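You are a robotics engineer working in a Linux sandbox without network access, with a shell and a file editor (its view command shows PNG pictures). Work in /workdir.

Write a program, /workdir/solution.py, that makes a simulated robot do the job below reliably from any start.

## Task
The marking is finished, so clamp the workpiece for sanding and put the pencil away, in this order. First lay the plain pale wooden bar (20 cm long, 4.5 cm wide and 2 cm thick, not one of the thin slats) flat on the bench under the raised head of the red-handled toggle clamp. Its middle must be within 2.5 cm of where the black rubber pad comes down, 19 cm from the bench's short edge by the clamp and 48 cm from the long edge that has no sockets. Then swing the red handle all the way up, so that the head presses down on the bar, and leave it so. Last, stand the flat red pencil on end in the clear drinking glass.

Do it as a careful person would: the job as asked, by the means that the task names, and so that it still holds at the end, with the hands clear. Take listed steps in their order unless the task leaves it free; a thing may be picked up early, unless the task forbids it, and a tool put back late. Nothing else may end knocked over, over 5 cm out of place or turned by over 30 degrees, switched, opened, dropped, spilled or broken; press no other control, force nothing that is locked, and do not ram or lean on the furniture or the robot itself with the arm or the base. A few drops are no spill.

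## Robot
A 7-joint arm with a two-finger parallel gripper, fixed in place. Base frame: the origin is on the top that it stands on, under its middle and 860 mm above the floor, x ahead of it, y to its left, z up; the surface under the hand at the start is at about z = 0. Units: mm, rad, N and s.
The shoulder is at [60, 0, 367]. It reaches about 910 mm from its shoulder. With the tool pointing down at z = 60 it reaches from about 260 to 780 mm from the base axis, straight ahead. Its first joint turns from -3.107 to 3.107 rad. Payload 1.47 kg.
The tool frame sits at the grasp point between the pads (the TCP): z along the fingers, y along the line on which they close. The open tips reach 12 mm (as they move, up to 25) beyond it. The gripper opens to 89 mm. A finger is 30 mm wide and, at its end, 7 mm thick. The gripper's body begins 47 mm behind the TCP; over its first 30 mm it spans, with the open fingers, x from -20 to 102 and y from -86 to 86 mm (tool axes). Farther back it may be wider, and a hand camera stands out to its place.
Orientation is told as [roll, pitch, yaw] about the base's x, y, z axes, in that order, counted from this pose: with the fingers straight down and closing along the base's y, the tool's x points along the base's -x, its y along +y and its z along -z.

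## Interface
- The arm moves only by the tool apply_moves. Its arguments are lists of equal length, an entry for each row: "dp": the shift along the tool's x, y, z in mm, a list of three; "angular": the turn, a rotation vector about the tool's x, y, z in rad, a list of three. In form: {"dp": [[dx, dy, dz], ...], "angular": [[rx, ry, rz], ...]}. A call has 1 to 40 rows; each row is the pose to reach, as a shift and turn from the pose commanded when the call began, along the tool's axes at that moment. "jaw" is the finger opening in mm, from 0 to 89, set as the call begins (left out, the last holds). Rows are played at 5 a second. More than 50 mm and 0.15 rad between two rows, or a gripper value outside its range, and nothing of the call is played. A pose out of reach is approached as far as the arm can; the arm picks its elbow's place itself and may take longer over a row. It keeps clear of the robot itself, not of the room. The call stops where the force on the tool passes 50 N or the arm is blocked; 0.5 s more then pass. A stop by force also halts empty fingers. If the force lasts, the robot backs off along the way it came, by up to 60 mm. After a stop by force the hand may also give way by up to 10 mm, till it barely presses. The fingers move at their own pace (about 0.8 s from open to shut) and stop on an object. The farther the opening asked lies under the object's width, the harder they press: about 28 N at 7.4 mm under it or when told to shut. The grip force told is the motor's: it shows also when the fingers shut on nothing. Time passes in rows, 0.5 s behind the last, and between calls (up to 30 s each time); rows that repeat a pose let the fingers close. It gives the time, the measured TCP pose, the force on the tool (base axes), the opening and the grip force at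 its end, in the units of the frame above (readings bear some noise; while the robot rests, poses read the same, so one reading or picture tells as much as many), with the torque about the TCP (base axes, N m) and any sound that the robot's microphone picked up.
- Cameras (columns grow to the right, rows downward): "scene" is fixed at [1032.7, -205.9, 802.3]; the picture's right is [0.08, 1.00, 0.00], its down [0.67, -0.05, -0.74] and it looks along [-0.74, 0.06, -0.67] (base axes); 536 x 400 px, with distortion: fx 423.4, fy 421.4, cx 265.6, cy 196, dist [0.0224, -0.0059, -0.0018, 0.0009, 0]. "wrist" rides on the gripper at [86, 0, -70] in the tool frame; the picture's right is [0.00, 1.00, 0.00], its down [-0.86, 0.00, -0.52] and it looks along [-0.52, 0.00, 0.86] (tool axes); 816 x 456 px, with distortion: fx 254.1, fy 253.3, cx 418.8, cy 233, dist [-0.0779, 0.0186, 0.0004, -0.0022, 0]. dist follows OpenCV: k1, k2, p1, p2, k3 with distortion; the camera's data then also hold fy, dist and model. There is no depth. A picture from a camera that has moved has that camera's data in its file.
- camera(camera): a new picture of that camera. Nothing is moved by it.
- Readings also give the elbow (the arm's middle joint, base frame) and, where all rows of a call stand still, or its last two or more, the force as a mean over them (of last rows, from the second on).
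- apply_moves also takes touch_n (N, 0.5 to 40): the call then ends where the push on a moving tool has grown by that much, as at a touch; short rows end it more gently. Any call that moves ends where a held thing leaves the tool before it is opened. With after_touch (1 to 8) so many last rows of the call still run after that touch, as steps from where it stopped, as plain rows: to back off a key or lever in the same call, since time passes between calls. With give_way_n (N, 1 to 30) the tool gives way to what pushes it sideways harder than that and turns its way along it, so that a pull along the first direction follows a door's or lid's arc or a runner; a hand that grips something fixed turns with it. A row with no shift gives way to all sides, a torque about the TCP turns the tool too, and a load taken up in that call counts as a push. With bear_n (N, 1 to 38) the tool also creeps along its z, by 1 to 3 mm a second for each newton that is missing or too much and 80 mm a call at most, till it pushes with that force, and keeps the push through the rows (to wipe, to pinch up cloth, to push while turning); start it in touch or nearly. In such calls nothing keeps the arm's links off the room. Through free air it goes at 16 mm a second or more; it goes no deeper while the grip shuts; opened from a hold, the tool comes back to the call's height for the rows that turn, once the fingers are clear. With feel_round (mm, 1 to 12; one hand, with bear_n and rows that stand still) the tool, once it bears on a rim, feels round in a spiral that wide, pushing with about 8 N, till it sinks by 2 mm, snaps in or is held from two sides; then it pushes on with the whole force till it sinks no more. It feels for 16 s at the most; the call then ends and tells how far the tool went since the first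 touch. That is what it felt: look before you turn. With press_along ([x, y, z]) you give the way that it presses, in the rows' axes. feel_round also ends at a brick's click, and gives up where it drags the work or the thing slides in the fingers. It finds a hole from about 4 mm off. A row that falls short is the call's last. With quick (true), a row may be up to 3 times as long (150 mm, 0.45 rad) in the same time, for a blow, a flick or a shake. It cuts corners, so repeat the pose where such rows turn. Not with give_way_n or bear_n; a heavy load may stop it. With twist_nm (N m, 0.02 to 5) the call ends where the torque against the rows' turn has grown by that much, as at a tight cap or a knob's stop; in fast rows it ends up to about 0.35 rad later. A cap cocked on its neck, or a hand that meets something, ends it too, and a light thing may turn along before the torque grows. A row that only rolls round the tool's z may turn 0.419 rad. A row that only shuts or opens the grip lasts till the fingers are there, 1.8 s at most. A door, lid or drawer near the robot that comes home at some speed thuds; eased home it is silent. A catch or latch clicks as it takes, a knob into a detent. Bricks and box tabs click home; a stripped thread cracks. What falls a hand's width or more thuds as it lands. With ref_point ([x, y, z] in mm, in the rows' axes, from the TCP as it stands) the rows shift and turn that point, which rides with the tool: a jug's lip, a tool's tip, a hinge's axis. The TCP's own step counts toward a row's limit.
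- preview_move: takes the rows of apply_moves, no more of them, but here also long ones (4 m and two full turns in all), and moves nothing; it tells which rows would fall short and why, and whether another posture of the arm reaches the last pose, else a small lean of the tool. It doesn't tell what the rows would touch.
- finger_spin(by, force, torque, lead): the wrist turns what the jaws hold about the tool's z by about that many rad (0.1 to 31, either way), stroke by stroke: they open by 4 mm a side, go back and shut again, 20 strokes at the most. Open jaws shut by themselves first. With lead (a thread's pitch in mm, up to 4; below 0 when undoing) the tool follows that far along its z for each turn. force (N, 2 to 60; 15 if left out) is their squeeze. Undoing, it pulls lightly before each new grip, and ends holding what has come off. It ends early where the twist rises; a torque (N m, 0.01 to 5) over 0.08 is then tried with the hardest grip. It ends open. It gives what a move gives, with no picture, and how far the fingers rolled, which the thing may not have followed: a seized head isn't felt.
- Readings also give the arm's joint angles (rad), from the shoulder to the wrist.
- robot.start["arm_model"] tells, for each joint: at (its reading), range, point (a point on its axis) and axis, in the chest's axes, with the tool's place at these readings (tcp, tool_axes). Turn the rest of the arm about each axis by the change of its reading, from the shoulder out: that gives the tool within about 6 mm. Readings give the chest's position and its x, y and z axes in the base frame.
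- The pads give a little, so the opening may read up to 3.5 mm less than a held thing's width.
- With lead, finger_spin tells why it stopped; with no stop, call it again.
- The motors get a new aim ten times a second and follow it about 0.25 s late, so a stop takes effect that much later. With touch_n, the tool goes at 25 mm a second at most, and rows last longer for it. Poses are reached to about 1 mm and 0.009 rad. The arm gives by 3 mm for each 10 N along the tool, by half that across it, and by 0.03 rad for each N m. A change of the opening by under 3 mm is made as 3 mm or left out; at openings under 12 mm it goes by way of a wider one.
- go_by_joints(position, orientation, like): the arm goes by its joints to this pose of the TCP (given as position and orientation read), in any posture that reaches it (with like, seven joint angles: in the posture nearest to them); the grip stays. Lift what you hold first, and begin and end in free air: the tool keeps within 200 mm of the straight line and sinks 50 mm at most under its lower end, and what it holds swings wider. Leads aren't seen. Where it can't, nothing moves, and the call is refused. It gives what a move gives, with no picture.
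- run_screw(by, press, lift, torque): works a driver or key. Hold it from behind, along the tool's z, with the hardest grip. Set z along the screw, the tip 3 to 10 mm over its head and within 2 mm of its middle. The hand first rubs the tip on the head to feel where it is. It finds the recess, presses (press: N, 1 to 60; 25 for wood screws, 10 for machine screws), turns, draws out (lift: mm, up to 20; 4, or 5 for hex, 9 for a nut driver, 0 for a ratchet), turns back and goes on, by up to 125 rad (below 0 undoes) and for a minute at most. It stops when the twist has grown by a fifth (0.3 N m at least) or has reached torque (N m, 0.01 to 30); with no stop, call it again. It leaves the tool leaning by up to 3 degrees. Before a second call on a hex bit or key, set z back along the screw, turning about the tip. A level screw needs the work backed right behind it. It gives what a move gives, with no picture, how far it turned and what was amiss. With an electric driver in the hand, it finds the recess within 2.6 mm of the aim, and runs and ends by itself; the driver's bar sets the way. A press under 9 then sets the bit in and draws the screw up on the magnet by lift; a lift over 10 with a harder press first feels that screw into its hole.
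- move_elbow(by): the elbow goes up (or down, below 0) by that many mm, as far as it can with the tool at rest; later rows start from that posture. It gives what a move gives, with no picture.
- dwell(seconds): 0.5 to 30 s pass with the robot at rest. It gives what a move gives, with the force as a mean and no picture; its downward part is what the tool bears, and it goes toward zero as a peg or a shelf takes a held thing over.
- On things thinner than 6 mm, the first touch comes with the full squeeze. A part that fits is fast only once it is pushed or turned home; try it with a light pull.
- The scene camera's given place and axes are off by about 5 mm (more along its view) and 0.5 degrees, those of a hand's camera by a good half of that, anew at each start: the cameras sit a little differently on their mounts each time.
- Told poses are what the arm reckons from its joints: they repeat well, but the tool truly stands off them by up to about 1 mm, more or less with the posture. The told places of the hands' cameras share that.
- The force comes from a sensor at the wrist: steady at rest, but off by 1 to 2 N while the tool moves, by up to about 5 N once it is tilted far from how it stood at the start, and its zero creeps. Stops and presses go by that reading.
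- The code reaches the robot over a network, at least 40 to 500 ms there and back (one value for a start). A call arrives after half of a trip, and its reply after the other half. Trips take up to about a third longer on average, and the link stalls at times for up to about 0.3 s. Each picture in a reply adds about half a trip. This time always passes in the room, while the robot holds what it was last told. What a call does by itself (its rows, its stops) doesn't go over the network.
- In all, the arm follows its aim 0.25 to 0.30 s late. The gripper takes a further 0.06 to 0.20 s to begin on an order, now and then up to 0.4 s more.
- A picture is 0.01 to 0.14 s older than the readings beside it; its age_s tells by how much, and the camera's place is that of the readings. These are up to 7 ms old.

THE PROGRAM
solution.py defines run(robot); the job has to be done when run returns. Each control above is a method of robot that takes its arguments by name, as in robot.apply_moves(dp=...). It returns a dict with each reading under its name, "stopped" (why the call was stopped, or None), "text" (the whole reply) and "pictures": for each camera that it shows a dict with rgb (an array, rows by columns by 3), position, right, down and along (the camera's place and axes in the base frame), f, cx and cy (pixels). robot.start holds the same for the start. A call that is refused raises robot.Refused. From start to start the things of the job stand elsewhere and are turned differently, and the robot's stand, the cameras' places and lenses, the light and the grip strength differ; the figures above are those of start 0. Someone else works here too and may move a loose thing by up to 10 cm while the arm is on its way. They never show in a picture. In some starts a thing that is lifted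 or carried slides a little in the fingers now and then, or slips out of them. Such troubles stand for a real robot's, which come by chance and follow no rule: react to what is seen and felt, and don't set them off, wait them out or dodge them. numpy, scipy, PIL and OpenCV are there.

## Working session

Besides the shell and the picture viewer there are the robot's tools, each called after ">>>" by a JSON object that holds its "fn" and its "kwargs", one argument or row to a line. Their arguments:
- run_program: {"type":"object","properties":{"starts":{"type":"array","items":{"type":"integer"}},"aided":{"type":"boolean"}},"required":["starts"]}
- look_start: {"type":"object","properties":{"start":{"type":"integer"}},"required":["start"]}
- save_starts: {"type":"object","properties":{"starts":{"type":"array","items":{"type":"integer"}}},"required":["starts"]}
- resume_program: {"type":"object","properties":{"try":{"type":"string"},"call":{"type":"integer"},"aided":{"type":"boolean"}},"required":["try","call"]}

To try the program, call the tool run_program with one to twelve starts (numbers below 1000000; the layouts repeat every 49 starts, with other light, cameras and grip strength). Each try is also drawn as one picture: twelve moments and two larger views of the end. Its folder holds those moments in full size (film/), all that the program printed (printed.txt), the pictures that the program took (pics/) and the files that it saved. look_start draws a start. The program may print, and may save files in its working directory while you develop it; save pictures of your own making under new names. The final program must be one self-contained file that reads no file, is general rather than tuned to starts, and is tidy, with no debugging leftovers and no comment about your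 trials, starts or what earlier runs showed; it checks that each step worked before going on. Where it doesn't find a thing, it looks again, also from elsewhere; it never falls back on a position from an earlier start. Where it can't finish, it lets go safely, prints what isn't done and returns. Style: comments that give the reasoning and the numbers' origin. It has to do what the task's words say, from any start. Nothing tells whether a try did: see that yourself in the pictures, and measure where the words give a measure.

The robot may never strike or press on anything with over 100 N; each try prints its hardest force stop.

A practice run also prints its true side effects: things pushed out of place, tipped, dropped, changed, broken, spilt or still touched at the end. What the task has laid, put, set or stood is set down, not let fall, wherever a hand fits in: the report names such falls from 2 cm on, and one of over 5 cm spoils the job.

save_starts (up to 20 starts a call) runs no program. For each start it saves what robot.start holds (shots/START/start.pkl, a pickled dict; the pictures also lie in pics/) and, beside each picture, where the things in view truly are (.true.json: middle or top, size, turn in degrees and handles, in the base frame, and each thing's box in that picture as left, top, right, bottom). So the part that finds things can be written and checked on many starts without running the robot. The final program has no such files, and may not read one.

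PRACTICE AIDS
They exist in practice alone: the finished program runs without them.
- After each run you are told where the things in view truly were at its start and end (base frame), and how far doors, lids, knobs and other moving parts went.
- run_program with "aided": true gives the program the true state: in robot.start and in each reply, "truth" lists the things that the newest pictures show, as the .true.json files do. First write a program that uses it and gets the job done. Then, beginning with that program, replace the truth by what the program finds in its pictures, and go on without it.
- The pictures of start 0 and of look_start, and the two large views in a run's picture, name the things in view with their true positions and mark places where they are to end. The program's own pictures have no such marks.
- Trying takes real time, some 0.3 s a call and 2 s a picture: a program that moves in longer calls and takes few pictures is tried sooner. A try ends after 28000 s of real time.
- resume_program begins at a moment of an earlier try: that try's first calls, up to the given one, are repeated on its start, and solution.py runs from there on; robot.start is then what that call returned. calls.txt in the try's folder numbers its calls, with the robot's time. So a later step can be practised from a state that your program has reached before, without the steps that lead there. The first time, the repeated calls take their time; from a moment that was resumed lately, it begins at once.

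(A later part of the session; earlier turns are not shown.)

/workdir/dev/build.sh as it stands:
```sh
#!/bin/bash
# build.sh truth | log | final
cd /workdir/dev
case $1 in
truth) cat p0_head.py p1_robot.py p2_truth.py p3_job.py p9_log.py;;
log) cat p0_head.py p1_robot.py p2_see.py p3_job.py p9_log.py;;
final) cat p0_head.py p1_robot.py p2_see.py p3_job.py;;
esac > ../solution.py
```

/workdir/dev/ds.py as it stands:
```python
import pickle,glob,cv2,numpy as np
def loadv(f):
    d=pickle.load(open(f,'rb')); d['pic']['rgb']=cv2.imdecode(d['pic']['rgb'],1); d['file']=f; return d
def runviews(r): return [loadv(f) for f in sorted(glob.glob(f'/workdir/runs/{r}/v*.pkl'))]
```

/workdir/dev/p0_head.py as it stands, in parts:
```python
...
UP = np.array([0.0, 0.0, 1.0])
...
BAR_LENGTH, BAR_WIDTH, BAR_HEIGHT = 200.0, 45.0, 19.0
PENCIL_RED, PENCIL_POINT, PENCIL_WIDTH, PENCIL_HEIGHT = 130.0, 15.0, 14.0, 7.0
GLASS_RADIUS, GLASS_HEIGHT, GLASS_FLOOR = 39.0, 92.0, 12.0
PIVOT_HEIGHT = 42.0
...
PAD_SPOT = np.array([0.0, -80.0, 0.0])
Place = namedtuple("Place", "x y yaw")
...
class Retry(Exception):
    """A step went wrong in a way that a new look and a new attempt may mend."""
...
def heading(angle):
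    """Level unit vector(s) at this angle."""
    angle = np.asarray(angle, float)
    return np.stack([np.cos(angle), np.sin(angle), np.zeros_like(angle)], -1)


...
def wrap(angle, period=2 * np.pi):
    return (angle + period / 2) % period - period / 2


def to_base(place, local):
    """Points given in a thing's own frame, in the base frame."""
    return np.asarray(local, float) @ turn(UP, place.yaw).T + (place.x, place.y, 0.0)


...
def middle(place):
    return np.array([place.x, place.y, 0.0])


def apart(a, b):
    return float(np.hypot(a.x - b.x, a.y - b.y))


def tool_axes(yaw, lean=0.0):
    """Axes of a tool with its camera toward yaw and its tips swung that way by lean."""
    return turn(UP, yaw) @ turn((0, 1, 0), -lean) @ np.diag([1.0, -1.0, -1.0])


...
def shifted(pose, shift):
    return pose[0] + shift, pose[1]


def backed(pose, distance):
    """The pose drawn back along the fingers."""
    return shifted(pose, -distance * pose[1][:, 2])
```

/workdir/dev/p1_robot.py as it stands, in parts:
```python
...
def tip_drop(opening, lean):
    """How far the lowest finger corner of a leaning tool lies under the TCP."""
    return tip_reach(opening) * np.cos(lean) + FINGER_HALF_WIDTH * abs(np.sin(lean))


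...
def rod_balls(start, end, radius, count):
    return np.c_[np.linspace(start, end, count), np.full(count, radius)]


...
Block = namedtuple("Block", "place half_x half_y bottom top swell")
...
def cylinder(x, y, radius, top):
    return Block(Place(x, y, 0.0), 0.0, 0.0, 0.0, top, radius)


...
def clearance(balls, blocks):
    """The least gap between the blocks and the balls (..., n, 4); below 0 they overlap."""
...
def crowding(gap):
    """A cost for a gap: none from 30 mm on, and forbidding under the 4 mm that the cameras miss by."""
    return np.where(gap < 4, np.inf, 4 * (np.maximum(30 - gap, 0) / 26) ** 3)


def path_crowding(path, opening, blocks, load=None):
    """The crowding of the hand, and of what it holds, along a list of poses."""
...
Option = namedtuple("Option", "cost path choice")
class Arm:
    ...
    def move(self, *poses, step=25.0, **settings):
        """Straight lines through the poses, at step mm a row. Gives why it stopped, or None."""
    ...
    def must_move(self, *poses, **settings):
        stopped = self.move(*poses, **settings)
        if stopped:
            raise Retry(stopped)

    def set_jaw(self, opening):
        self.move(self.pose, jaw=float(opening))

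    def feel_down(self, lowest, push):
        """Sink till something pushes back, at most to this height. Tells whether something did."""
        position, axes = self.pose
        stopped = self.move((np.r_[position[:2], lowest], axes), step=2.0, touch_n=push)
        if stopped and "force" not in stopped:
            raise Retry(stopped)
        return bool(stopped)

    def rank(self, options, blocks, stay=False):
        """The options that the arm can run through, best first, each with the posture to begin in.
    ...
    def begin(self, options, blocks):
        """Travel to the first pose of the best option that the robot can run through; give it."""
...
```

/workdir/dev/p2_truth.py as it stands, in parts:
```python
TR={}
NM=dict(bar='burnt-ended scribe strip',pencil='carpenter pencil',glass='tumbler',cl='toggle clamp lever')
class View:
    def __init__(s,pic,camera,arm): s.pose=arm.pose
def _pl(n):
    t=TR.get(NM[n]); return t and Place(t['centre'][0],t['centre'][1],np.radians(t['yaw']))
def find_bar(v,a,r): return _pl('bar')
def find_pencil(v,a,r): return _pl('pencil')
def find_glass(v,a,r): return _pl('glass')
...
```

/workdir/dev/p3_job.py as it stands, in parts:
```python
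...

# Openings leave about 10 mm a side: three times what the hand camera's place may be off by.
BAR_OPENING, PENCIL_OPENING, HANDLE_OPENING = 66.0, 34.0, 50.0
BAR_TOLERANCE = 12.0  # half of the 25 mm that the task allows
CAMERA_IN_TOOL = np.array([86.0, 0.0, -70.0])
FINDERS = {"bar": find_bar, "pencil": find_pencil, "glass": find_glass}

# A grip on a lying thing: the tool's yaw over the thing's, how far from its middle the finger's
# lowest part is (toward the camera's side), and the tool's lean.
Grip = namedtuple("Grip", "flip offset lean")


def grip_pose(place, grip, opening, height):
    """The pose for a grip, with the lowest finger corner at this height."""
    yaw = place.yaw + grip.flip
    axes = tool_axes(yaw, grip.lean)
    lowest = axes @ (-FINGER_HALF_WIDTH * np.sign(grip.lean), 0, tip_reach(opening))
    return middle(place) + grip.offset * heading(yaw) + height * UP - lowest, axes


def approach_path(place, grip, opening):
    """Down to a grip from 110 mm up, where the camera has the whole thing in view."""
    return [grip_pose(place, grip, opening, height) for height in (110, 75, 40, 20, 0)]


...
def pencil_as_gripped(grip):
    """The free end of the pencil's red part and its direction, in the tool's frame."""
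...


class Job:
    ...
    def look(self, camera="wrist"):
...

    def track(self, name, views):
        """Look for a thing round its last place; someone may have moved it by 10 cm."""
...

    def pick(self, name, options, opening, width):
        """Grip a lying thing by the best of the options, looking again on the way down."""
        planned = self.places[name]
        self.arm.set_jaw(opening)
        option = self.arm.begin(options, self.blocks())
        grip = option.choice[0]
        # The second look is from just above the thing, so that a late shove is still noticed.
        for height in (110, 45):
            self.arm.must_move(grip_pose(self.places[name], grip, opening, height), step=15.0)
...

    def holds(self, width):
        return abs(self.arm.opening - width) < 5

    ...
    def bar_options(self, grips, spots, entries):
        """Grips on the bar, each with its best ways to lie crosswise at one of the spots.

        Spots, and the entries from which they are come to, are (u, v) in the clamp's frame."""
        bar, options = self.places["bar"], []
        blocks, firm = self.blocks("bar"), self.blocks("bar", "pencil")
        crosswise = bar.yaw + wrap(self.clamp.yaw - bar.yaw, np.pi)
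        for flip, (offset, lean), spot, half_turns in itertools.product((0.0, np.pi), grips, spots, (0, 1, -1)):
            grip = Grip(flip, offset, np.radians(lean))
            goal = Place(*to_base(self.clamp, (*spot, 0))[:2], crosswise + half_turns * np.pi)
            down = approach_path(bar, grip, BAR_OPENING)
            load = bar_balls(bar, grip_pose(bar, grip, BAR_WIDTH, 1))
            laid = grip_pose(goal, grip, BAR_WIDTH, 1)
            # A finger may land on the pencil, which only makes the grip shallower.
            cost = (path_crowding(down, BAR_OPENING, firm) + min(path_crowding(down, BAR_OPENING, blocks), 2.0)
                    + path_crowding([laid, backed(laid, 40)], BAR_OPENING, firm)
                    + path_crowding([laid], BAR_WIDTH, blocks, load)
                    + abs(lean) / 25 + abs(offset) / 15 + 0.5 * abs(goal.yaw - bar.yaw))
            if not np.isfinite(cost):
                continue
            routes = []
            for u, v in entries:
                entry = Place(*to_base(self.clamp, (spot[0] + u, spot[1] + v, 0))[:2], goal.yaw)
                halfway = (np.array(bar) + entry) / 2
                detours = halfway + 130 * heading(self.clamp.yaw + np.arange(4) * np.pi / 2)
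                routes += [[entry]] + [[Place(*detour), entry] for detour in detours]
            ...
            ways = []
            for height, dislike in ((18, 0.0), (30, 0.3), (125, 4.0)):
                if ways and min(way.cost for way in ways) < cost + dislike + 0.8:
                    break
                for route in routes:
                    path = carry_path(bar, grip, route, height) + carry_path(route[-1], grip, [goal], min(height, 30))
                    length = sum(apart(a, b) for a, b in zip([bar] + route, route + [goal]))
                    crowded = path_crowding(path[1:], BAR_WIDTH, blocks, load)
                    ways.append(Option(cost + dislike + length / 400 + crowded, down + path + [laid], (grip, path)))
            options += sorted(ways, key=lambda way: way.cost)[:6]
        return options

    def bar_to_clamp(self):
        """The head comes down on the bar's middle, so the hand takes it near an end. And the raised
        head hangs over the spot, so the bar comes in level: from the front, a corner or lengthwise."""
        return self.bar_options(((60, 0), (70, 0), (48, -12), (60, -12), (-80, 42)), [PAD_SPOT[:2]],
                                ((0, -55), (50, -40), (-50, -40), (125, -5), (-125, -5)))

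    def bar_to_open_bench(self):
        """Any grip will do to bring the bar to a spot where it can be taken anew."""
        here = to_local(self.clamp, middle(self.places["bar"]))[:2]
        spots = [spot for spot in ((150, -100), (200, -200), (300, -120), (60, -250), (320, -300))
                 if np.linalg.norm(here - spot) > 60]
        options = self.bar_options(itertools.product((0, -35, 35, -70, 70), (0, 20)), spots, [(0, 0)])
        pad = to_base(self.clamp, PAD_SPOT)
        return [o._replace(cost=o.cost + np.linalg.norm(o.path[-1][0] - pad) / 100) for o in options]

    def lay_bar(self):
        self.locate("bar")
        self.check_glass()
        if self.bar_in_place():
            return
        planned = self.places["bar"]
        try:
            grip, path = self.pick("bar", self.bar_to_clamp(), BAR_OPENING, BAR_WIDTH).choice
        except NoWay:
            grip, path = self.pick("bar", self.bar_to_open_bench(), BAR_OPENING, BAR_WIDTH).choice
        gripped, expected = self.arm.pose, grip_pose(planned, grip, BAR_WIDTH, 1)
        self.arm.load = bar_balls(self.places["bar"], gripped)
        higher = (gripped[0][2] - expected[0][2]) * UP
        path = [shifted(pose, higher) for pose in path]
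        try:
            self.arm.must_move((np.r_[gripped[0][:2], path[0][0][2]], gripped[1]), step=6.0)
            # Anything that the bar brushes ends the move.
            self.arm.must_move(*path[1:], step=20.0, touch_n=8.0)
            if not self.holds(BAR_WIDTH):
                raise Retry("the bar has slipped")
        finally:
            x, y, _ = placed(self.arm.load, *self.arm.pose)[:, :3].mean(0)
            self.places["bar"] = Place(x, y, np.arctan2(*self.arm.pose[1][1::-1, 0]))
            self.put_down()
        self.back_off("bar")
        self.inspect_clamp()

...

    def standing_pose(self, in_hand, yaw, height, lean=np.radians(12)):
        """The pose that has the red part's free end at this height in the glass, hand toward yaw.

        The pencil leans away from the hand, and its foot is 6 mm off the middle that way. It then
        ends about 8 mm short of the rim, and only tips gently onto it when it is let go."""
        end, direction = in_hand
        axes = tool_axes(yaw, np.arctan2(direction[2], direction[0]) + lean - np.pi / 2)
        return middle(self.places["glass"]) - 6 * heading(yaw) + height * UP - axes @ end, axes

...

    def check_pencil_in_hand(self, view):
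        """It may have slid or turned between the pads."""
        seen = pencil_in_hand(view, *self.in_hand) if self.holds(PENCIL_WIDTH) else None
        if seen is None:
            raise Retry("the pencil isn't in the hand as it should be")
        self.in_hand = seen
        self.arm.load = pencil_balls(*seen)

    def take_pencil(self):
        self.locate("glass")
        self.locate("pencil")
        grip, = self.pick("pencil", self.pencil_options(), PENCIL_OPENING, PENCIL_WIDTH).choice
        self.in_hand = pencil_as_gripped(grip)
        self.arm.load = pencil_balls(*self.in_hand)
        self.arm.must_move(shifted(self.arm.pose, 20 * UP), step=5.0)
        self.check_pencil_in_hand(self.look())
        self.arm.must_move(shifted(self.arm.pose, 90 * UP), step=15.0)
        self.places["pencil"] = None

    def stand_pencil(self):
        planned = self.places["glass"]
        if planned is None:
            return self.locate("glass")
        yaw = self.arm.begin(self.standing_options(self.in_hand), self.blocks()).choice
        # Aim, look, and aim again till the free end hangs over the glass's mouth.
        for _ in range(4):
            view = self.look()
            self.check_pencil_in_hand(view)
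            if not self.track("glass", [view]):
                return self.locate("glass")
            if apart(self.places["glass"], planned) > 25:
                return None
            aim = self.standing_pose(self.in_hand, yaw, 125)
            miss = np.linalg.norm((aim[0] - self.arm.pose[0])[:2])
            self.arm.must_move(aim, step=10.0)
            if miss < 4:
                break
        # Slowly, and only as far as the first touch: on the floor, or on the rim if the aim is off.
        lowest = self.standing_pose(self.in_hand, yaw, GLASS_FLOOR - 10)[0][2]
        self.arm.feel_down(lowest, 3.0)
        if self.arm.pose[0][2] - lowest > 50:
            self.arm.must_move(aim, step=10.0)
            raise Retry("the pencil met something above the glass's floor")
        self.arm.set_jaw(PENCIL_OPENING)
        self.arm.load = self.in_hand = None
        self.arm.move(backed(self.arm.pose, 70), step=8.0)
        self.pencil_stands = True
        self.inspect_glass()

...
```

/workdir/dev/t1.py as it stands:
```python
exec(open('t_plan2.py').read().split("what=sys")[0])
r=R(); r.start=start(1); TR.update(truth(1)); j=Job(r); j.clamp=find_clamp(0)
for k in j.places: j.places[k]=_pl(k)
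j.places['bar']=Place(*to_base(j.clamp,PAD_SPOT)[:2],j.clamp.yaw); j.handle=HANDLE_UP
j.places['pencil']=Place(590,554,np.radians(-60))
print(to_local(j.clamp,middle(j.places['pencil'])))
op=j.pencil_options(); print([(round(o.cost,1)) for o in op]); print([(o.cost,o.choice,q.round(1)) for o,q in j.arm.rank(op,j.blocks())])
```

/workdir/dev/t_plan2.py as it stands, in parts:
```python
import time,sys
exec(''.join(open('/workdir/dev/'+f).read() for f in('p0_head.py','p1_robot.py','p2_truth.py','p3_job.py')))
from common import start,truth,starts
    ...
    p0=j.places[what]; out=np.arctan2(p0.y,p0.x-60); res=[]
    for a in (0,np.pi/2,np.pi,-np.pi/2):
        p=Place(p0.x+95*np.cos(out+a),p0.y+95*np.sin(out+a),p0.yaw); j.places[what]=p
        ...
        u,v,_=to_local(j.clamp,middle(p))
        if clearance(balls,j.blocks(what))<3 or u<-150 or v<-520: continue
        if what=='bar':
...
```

```bash
cd /workdir/dev; cp p3_job.py p3_job.v1; python - <<'E'
s=open('p3_job.py').read()
def rep(a,b,n=1):
    global s
    assert s.count(a)==n,(a,s.count(a)); s=s.replace(a,b)
rep('''# Openings leave about 10 mm a side: three times what the hand camera's place may be off by.
BAR_OPENING, PENCIL_OPENING, HANDLE_OPENING = 66.0, 34.0, 50.0
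''','''# Openings leave about 10 mm a side: three times what the hand camera's place may be off by.
BAR_OPENING, PENCIL_OPENING, HANDLE_OPENING = 66.0, 34.0, 50.0
WIDTHS = {"bar": BAR_WIDTH, "pencil": PENCIL_WIDTH}
''')
rep('''# A grip on a lying thing: the tool's yaw over the thing's, how far from its middle the finger's
# lowest part is (toward the camera's side), and the tool's lean.
Grip = namedtuple("Grip", "flip offset lean")
''','''# A grip on a lying thing: the tool's yaw over the thing's, how far from its middle the finger's
# lowest part is (toward the camera's side), and the tool's lean. At the edge of the arm's reach
# the fingers may also come down askew, by twist, and turn the thing square as they shut.
Grip = namedtuple("Grip", "flip offset lean twist", defaults=[0.0])


def squared(place, grip):
    """Where a thing lies once the fingers have shut on it."""
    along = place.yaw + grip.flip
    x, y, _ = middle(place) + grip.offset * (heading(along) - heading(along + grip.twist))
    return Place(x, y, place.yaw + grip.twist)


def opening_for(width, grip):
    """An opening with 10 mm to spare on each side, also where the 30 mm wide fingers stand askew."""
    return min(89.0, (width + 20 + 24 * abs(np.sin(grip.twist))) / np.cos(grip.twist))
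''')
rep('''def approach_path(place, grip, opening):
    """Down to a grip from 110 mm up, where the camera has the whole thing in view."""
    return [grip_pose(place, grip, opening, height) for height in (110, 75, 40, 20, 0)]
''','''def approach_path(place, grip, opening):
    """Down to a grip from 110 mm up, where the camera has the whole thing in view."""
    return [grip_pose(squared(place, grip), grip, opening, height) for height in (110, 75, 40, 20, 0)]
''')
a=s.index('    def pick(self'); b=s.index('    def holds(self')
s=s[:a]+'''    def pick(self, name, options):
        """Grip a lying thing by the best of the options, looking again on the way down."""
        planned, width = self.places[name], WIDTHS[name]
        option = self.arm.begin(options, self.blocks())
        grip = option.choice[0]
        opening = opening_for(width, grip)
        self.arm.set_jaw(opening)
        # The second look is from just above the thing, so that a late shove is still noticed.
        for height in (110, 45):
            self.arm.must_move(grip_pose(squared(self.places[name], grip), grip, opening, height), step=15.0)
            if not self.track(name, [self.look()]):
                raise Retry(f"the {name} isn't where it was")
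            if apart(self.places[name], planned) > 12 or abs(self.places[name].yaw - planned.yaw) > 0.12:
                raise Retry(f"the {name} isn't where it was")
        place = squared(self.places[name], grip)
        self.arm.must_move(grip_pose(place, grip, opening, 28), step=10.0)
        # Feel for the bench, or for a slat that lies close beside the thing.
        contact = grip_pose(place, grip, opening, 0)[0][2]
        self.arm.feel_down(contact - 3, 3.0)
        landed = self.arm.pose[0][2] - contact
        if landed > {"bar": 9.0, "pencil": 3.0}[name]:
            x, y, _ = grip_pose(place, grip._replace(lean=0.0), opening, 0)[0]
            self.felt.append(Block(Place(x, y, place.yaw), 5.0, opening / 2 + 7, 0.0, landed, 0.0))
            raise Retry(f"a finger met something beside the {name}")
        # The tips come forward as they shut; leave them 1 mm of air on top of that.
        rise = tip_drop(width, grip.lean) - tip_drop(opening, grip.lean) + 1.0
        self.arm.move(shifted(self.arm.pose, rise * UP))
        self.arm.set_jaw(0)
        if abs(self.arm.opening - width) > 4:
            self.arm.set_jaw(opening)
            raise Retry(f"the fingers didn't close on the {name}")
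        self.places[name] = place
        return option

'''+s[b:]
rep('''        bar, options = self.places["bar"], []
        blocks, firm = self.blocks("bar"), self.blocks("bar", "pencil")
        crosswise = bar.yaw + wrap(self.clamp.yaw - bar.yaw, np.pi)
        for flip, (offset, lean), spot, half_turns in itertools.product((0.0, np.pi), grips, spots, (0, 1, -1)):
            grip = Grip(flip, offset, np.radians(lean))
            goal = Place(*to_base(self.clamp, (*spot, 0))[:2], crosswise + half_turns * np.pi)
            down = approach_path(bar, grip, BAR_OPENING)
''','''        lying, options = self.places["bar"], []
        blocks, firm = self.blocks("bar"), self.blocks("bar", "pencil")
        crosswise = lying.yaw + wrap(self.clamp.yaw - lying.yaw, np.pi)
        for flip, (offset, lean, twist), spot, half_turns in itertools.product((0.0, np.pi), grips, spots, (0, 1, -1)):
            grip = Grip(flip, offset, np.radians(lean), np.radians(twist))
            bar, opening = squared(lying, grip), opening_for(BAR_WIDTH, grip)
            goal = Place(*to_base(self.clamp, (*spot, 0))[:2], crosswise + half_turns * np.pi)
            down = approach_path(lying, grip, opening)
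''')
rep('''            cost = (path_crowding(down, BAR_OPENING, firm) + min(path_crowding(down, BAR_OPENING, blocks), 2.0)
''','''            cost = (path_crowding(down, opening, firm) + min(path_crowding(down, opening, blocks), 2.0)
''')
rep('''abs(lean) / 25 + abs(offset) / 15 + 0.5''','''abs(lean) / 25 + abs(offset) / 15 + abs(twist) / 5 + 0.5''')
rep('''((60, 0), (70, 0), (48, -12), (60, -12), (-80, 42)), [PAD_SPOT[:2]],
                                ((0, -55)''','''((60, 0, 0), (70, 0, 0), (48, -12, 0), (60, -12, 0), (-80, 42, 0)),
                                [PAD_SPOT[:2]], ((0, -55)''')
rep('''        options = self.bar_options(itertools.product((0, -35, 35, -70, 70), (0, 20)), spots, [(0, 0)])
''','''        grips = [*itertools.product((0, -35, 35, -70, 70, -88), (0, 25), [0]),
                 *itertools.product((0, -60), [40], (-22, 22))]
        options = self.bar_options(grips, spots, [(0, 0)])
''')
rep('''self.pick("bar", self.bar_to_clamp(), BAR_OPENING, BAR_WIDTH)''','''self.pick("bar", self.bar_to_clamp())''')
rep('''self.pick("bar", self.bar_to_open_bench(), BAR_OPENING, BAR_WIDTH)''','''self.pick("bar", self.bar_to_open_bench())''')
rep('''        planned = self.places["bar"]
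        try:
            grip, path''','''        try:
            grip, path''')
rep('''        gripped, expected = self.arm.pose, grip_pose(planned, grip, BAR_WIDTH, 1)''','''        gripped, expected = self.arm.pose, grip_pose(self.places["bar"], grip, BAR_WIDTH, 1)''')
rep('''self.pick("pencil", self.pencil_options(), PENCIL_OPENING, PENCIL_WIDTH)''','''self.pick("pencil", self.pencil_options())''')
a=s.index('    def standing_pose(self'); b=s.index('    def check_pencil_in_hand(self')
s=s[:a]+'''    def standing_pose(self, in_hand, stance, height):
        """The pose that has the red part's free end at this height in the glass.

        The stance is the hand's yaw and the pencil's lean away from the hand. Its foot goes so far
        off the middle that way that it ends 8 mm short of the rim: let go, it only tips gently
        onto the rim, and stands so steeply that its foot doesn't slide."""
        (end, direction), (yaw, lean) = in_hand, stance
        axes = tool_axes(yaw, np.arctan2(direction[2], direction[0]) + lean - np.pi / 2)
        foot = GLASS_MOUTH - PENCIL_HEIGHT / 2 - 8 - (GLASS_HEIGHT - GLASS_FLOOR) * np.tan(lean)
        return middle(self.places["glass"]) - foot * heading(yaw) + height * UP - axes @ end, axes

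    def standing_options(self, in_hand):
        glass, options = self.places["glass"], []
        rim = [cylinder(*(middle(glass) + GLASS_RADIUS * way)[:2], 1.0, GLASS_HEIGHT)
               for way in heading(np.arange(16) * np.pi / 8)]
        blocks = self.blocks("glass", "pencil") + rim
        for yaw, (lean, dislike) in itertools.product(np.arange(24) * np.pi / 12, ((8, 0.0), (20, 3.0))):
            stance = (yaw, np.radians(lean))
            path = [self.standing_pose(in_hand, stance, height) for height in (135, 95, 55, GLASS_FLOOR)]
            path += [backed(path[-1], 35), backed(path[-1], 70)]
            options.append(Option(dislike + path_crowding(path, PENCIL_OPENING, blocks), path, stance))
        return options

    def pencil_options(self):
        """Grips near either end with a leaning tool, so that it needn't lie level over the glass."""
        pencil, blocks, options = self.places["pencil"], self.blocks("pencil"), []
        for lean in (15, 25, 35, 45, 55):
            in_hand = pencil_as_gripped(Grip(0.0, -48.0, np.radians(lean)))
            standing = self.arm.rank(self.standing_options(in_hand), blocks)
            twists = (0, -25, 25, -50, 50) if lean >= 35 else (0,)
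            for flip, offset, twist in itertools.product((0.0, np.pi), (-48.0, -38.0), twists):
                grip = Grip(flip, offset, np.radians(lean), np.radians(twist))
                opening = opening_for(PENCIL_WIDTH, grip)
                path = approach_path(pencil, grip, opening)
                swept = [to_base(squared(pencil, grip._replace(twist=part * grip.twist)), [(-70, 0, 4), (70, 0, 4)])
                         for part in (0.3, 0.6, 1.0)]
                swept = np.concatenate([rod_balls(*ends, 7.0, 8) for ends in swept])
                cost = (path_crowding(path, opening, blocks) + abs(lean - 30) / 20 + (offset + 48) / 10
                        + (standing[0][0].cost if standing else np.inf))
                if twist:
                    cost += 2 + abs(twist) / 15 + float(crowding(clearance(swept, blocks)))
                options.append(Option(cost, path, (grip,)))
        return options

'''+s[b:]
rep('''        yaw = self.arm.begin(self.standing_options''','''        stance = self.arm.begin(self.standing_options''')
rep('''self.standing_pose(self.in_hand, yaw,''','''self.standing_pose(self.in_hand, stance,''',2)
open('p3_job.py','w').write(s)
s=open('p0_head.py').read()
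rep('GLASS_RADIUS, GLASS_HEIGHT, GLASS_FLOOR = 39.0, 92.0, 12.0','GLASS_RADIUS, GLASS_MOUTH, GLASS_HEIGHT, GLASS_FLOOR = 39.0, 36.5, 92.0, 12.0  # mouth: inner radius')
open('p0_head.py','w').write(s)
E
python t1.py | cut -c1-600 | tail -1; sed -i 's/for a in (0,np.pi\/2,np.pi,-np.pi\/2)/for a in (0,.8,np.pi,-.8,2.3)/; s/u<-150 or v<-520/u<-170 or v<-535/' t_plan2.py; export OMP_NUM_THREADS=1; (python t_plan2.py pencil > /tmp/pp.txt; python t_plan2.py glass > /tmp/pg.txt) & python t_plan2.py bar > /tmp/pb.txt; wait; cat /tmp/pp.txt /tmp/pg.txt /tmp/pb.txt
```

```text
[(np.float64(5.027688109524969), (Grip(flip=3.141592653589793, offset=-48.0, lean=np.float64(0.6108652381980153), twist=np.float64(-0.4363323129985824)),), array([ 0.5,  1.1,  0.3,  1.1,  0.5,  0.7, -1.4])), (np.float64(5.101921419049165), (Grip(flip=3.141592653589793, offset=-48.0, lean=np.float64(0.7853981633974483), twist=np.float64(-0.4363323129985824)),), array([ 0.4,  1.1,  0.3,  1.2,  0.8,  0.7, -1.7])), (np.float64(5.562213332077218), (Grip(flip=3.141592653589793, offset=-48.0, lean=np.float64(0.9599310885968813), twist=np.float64(-0.4363323129985824)),), array([ 0.5,  1.1,  0.1,  1.2,
pencil 151 cases 0 fail
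7 [(180, 192, '', np.float64(11.4)), (132, 235, '', np.float64(11.3))]
glass 139 cases 0 fail
18 [(0, 387, '', np.float64(9.7))]
19 [(180, 312, '', np.float64(11.1))]
23 [(-46, 273, '', np.float64(13.1))]
24 [(0, 470, 'open', np.float64(9.5))]
25 [(-46, 799, 'open', np.float64(9.4))]
bar 140 cases 0 fail
```

```bash
cd /workdir
grep -c twist dev/p3_job.py; dev/build.sh truth; python -c "import ast;ast.parse(open('solution.py').read())"; df -h /workdir | tail -1
```

```text
14
/dev/vda        252G  1.9G   80G   3% /
```

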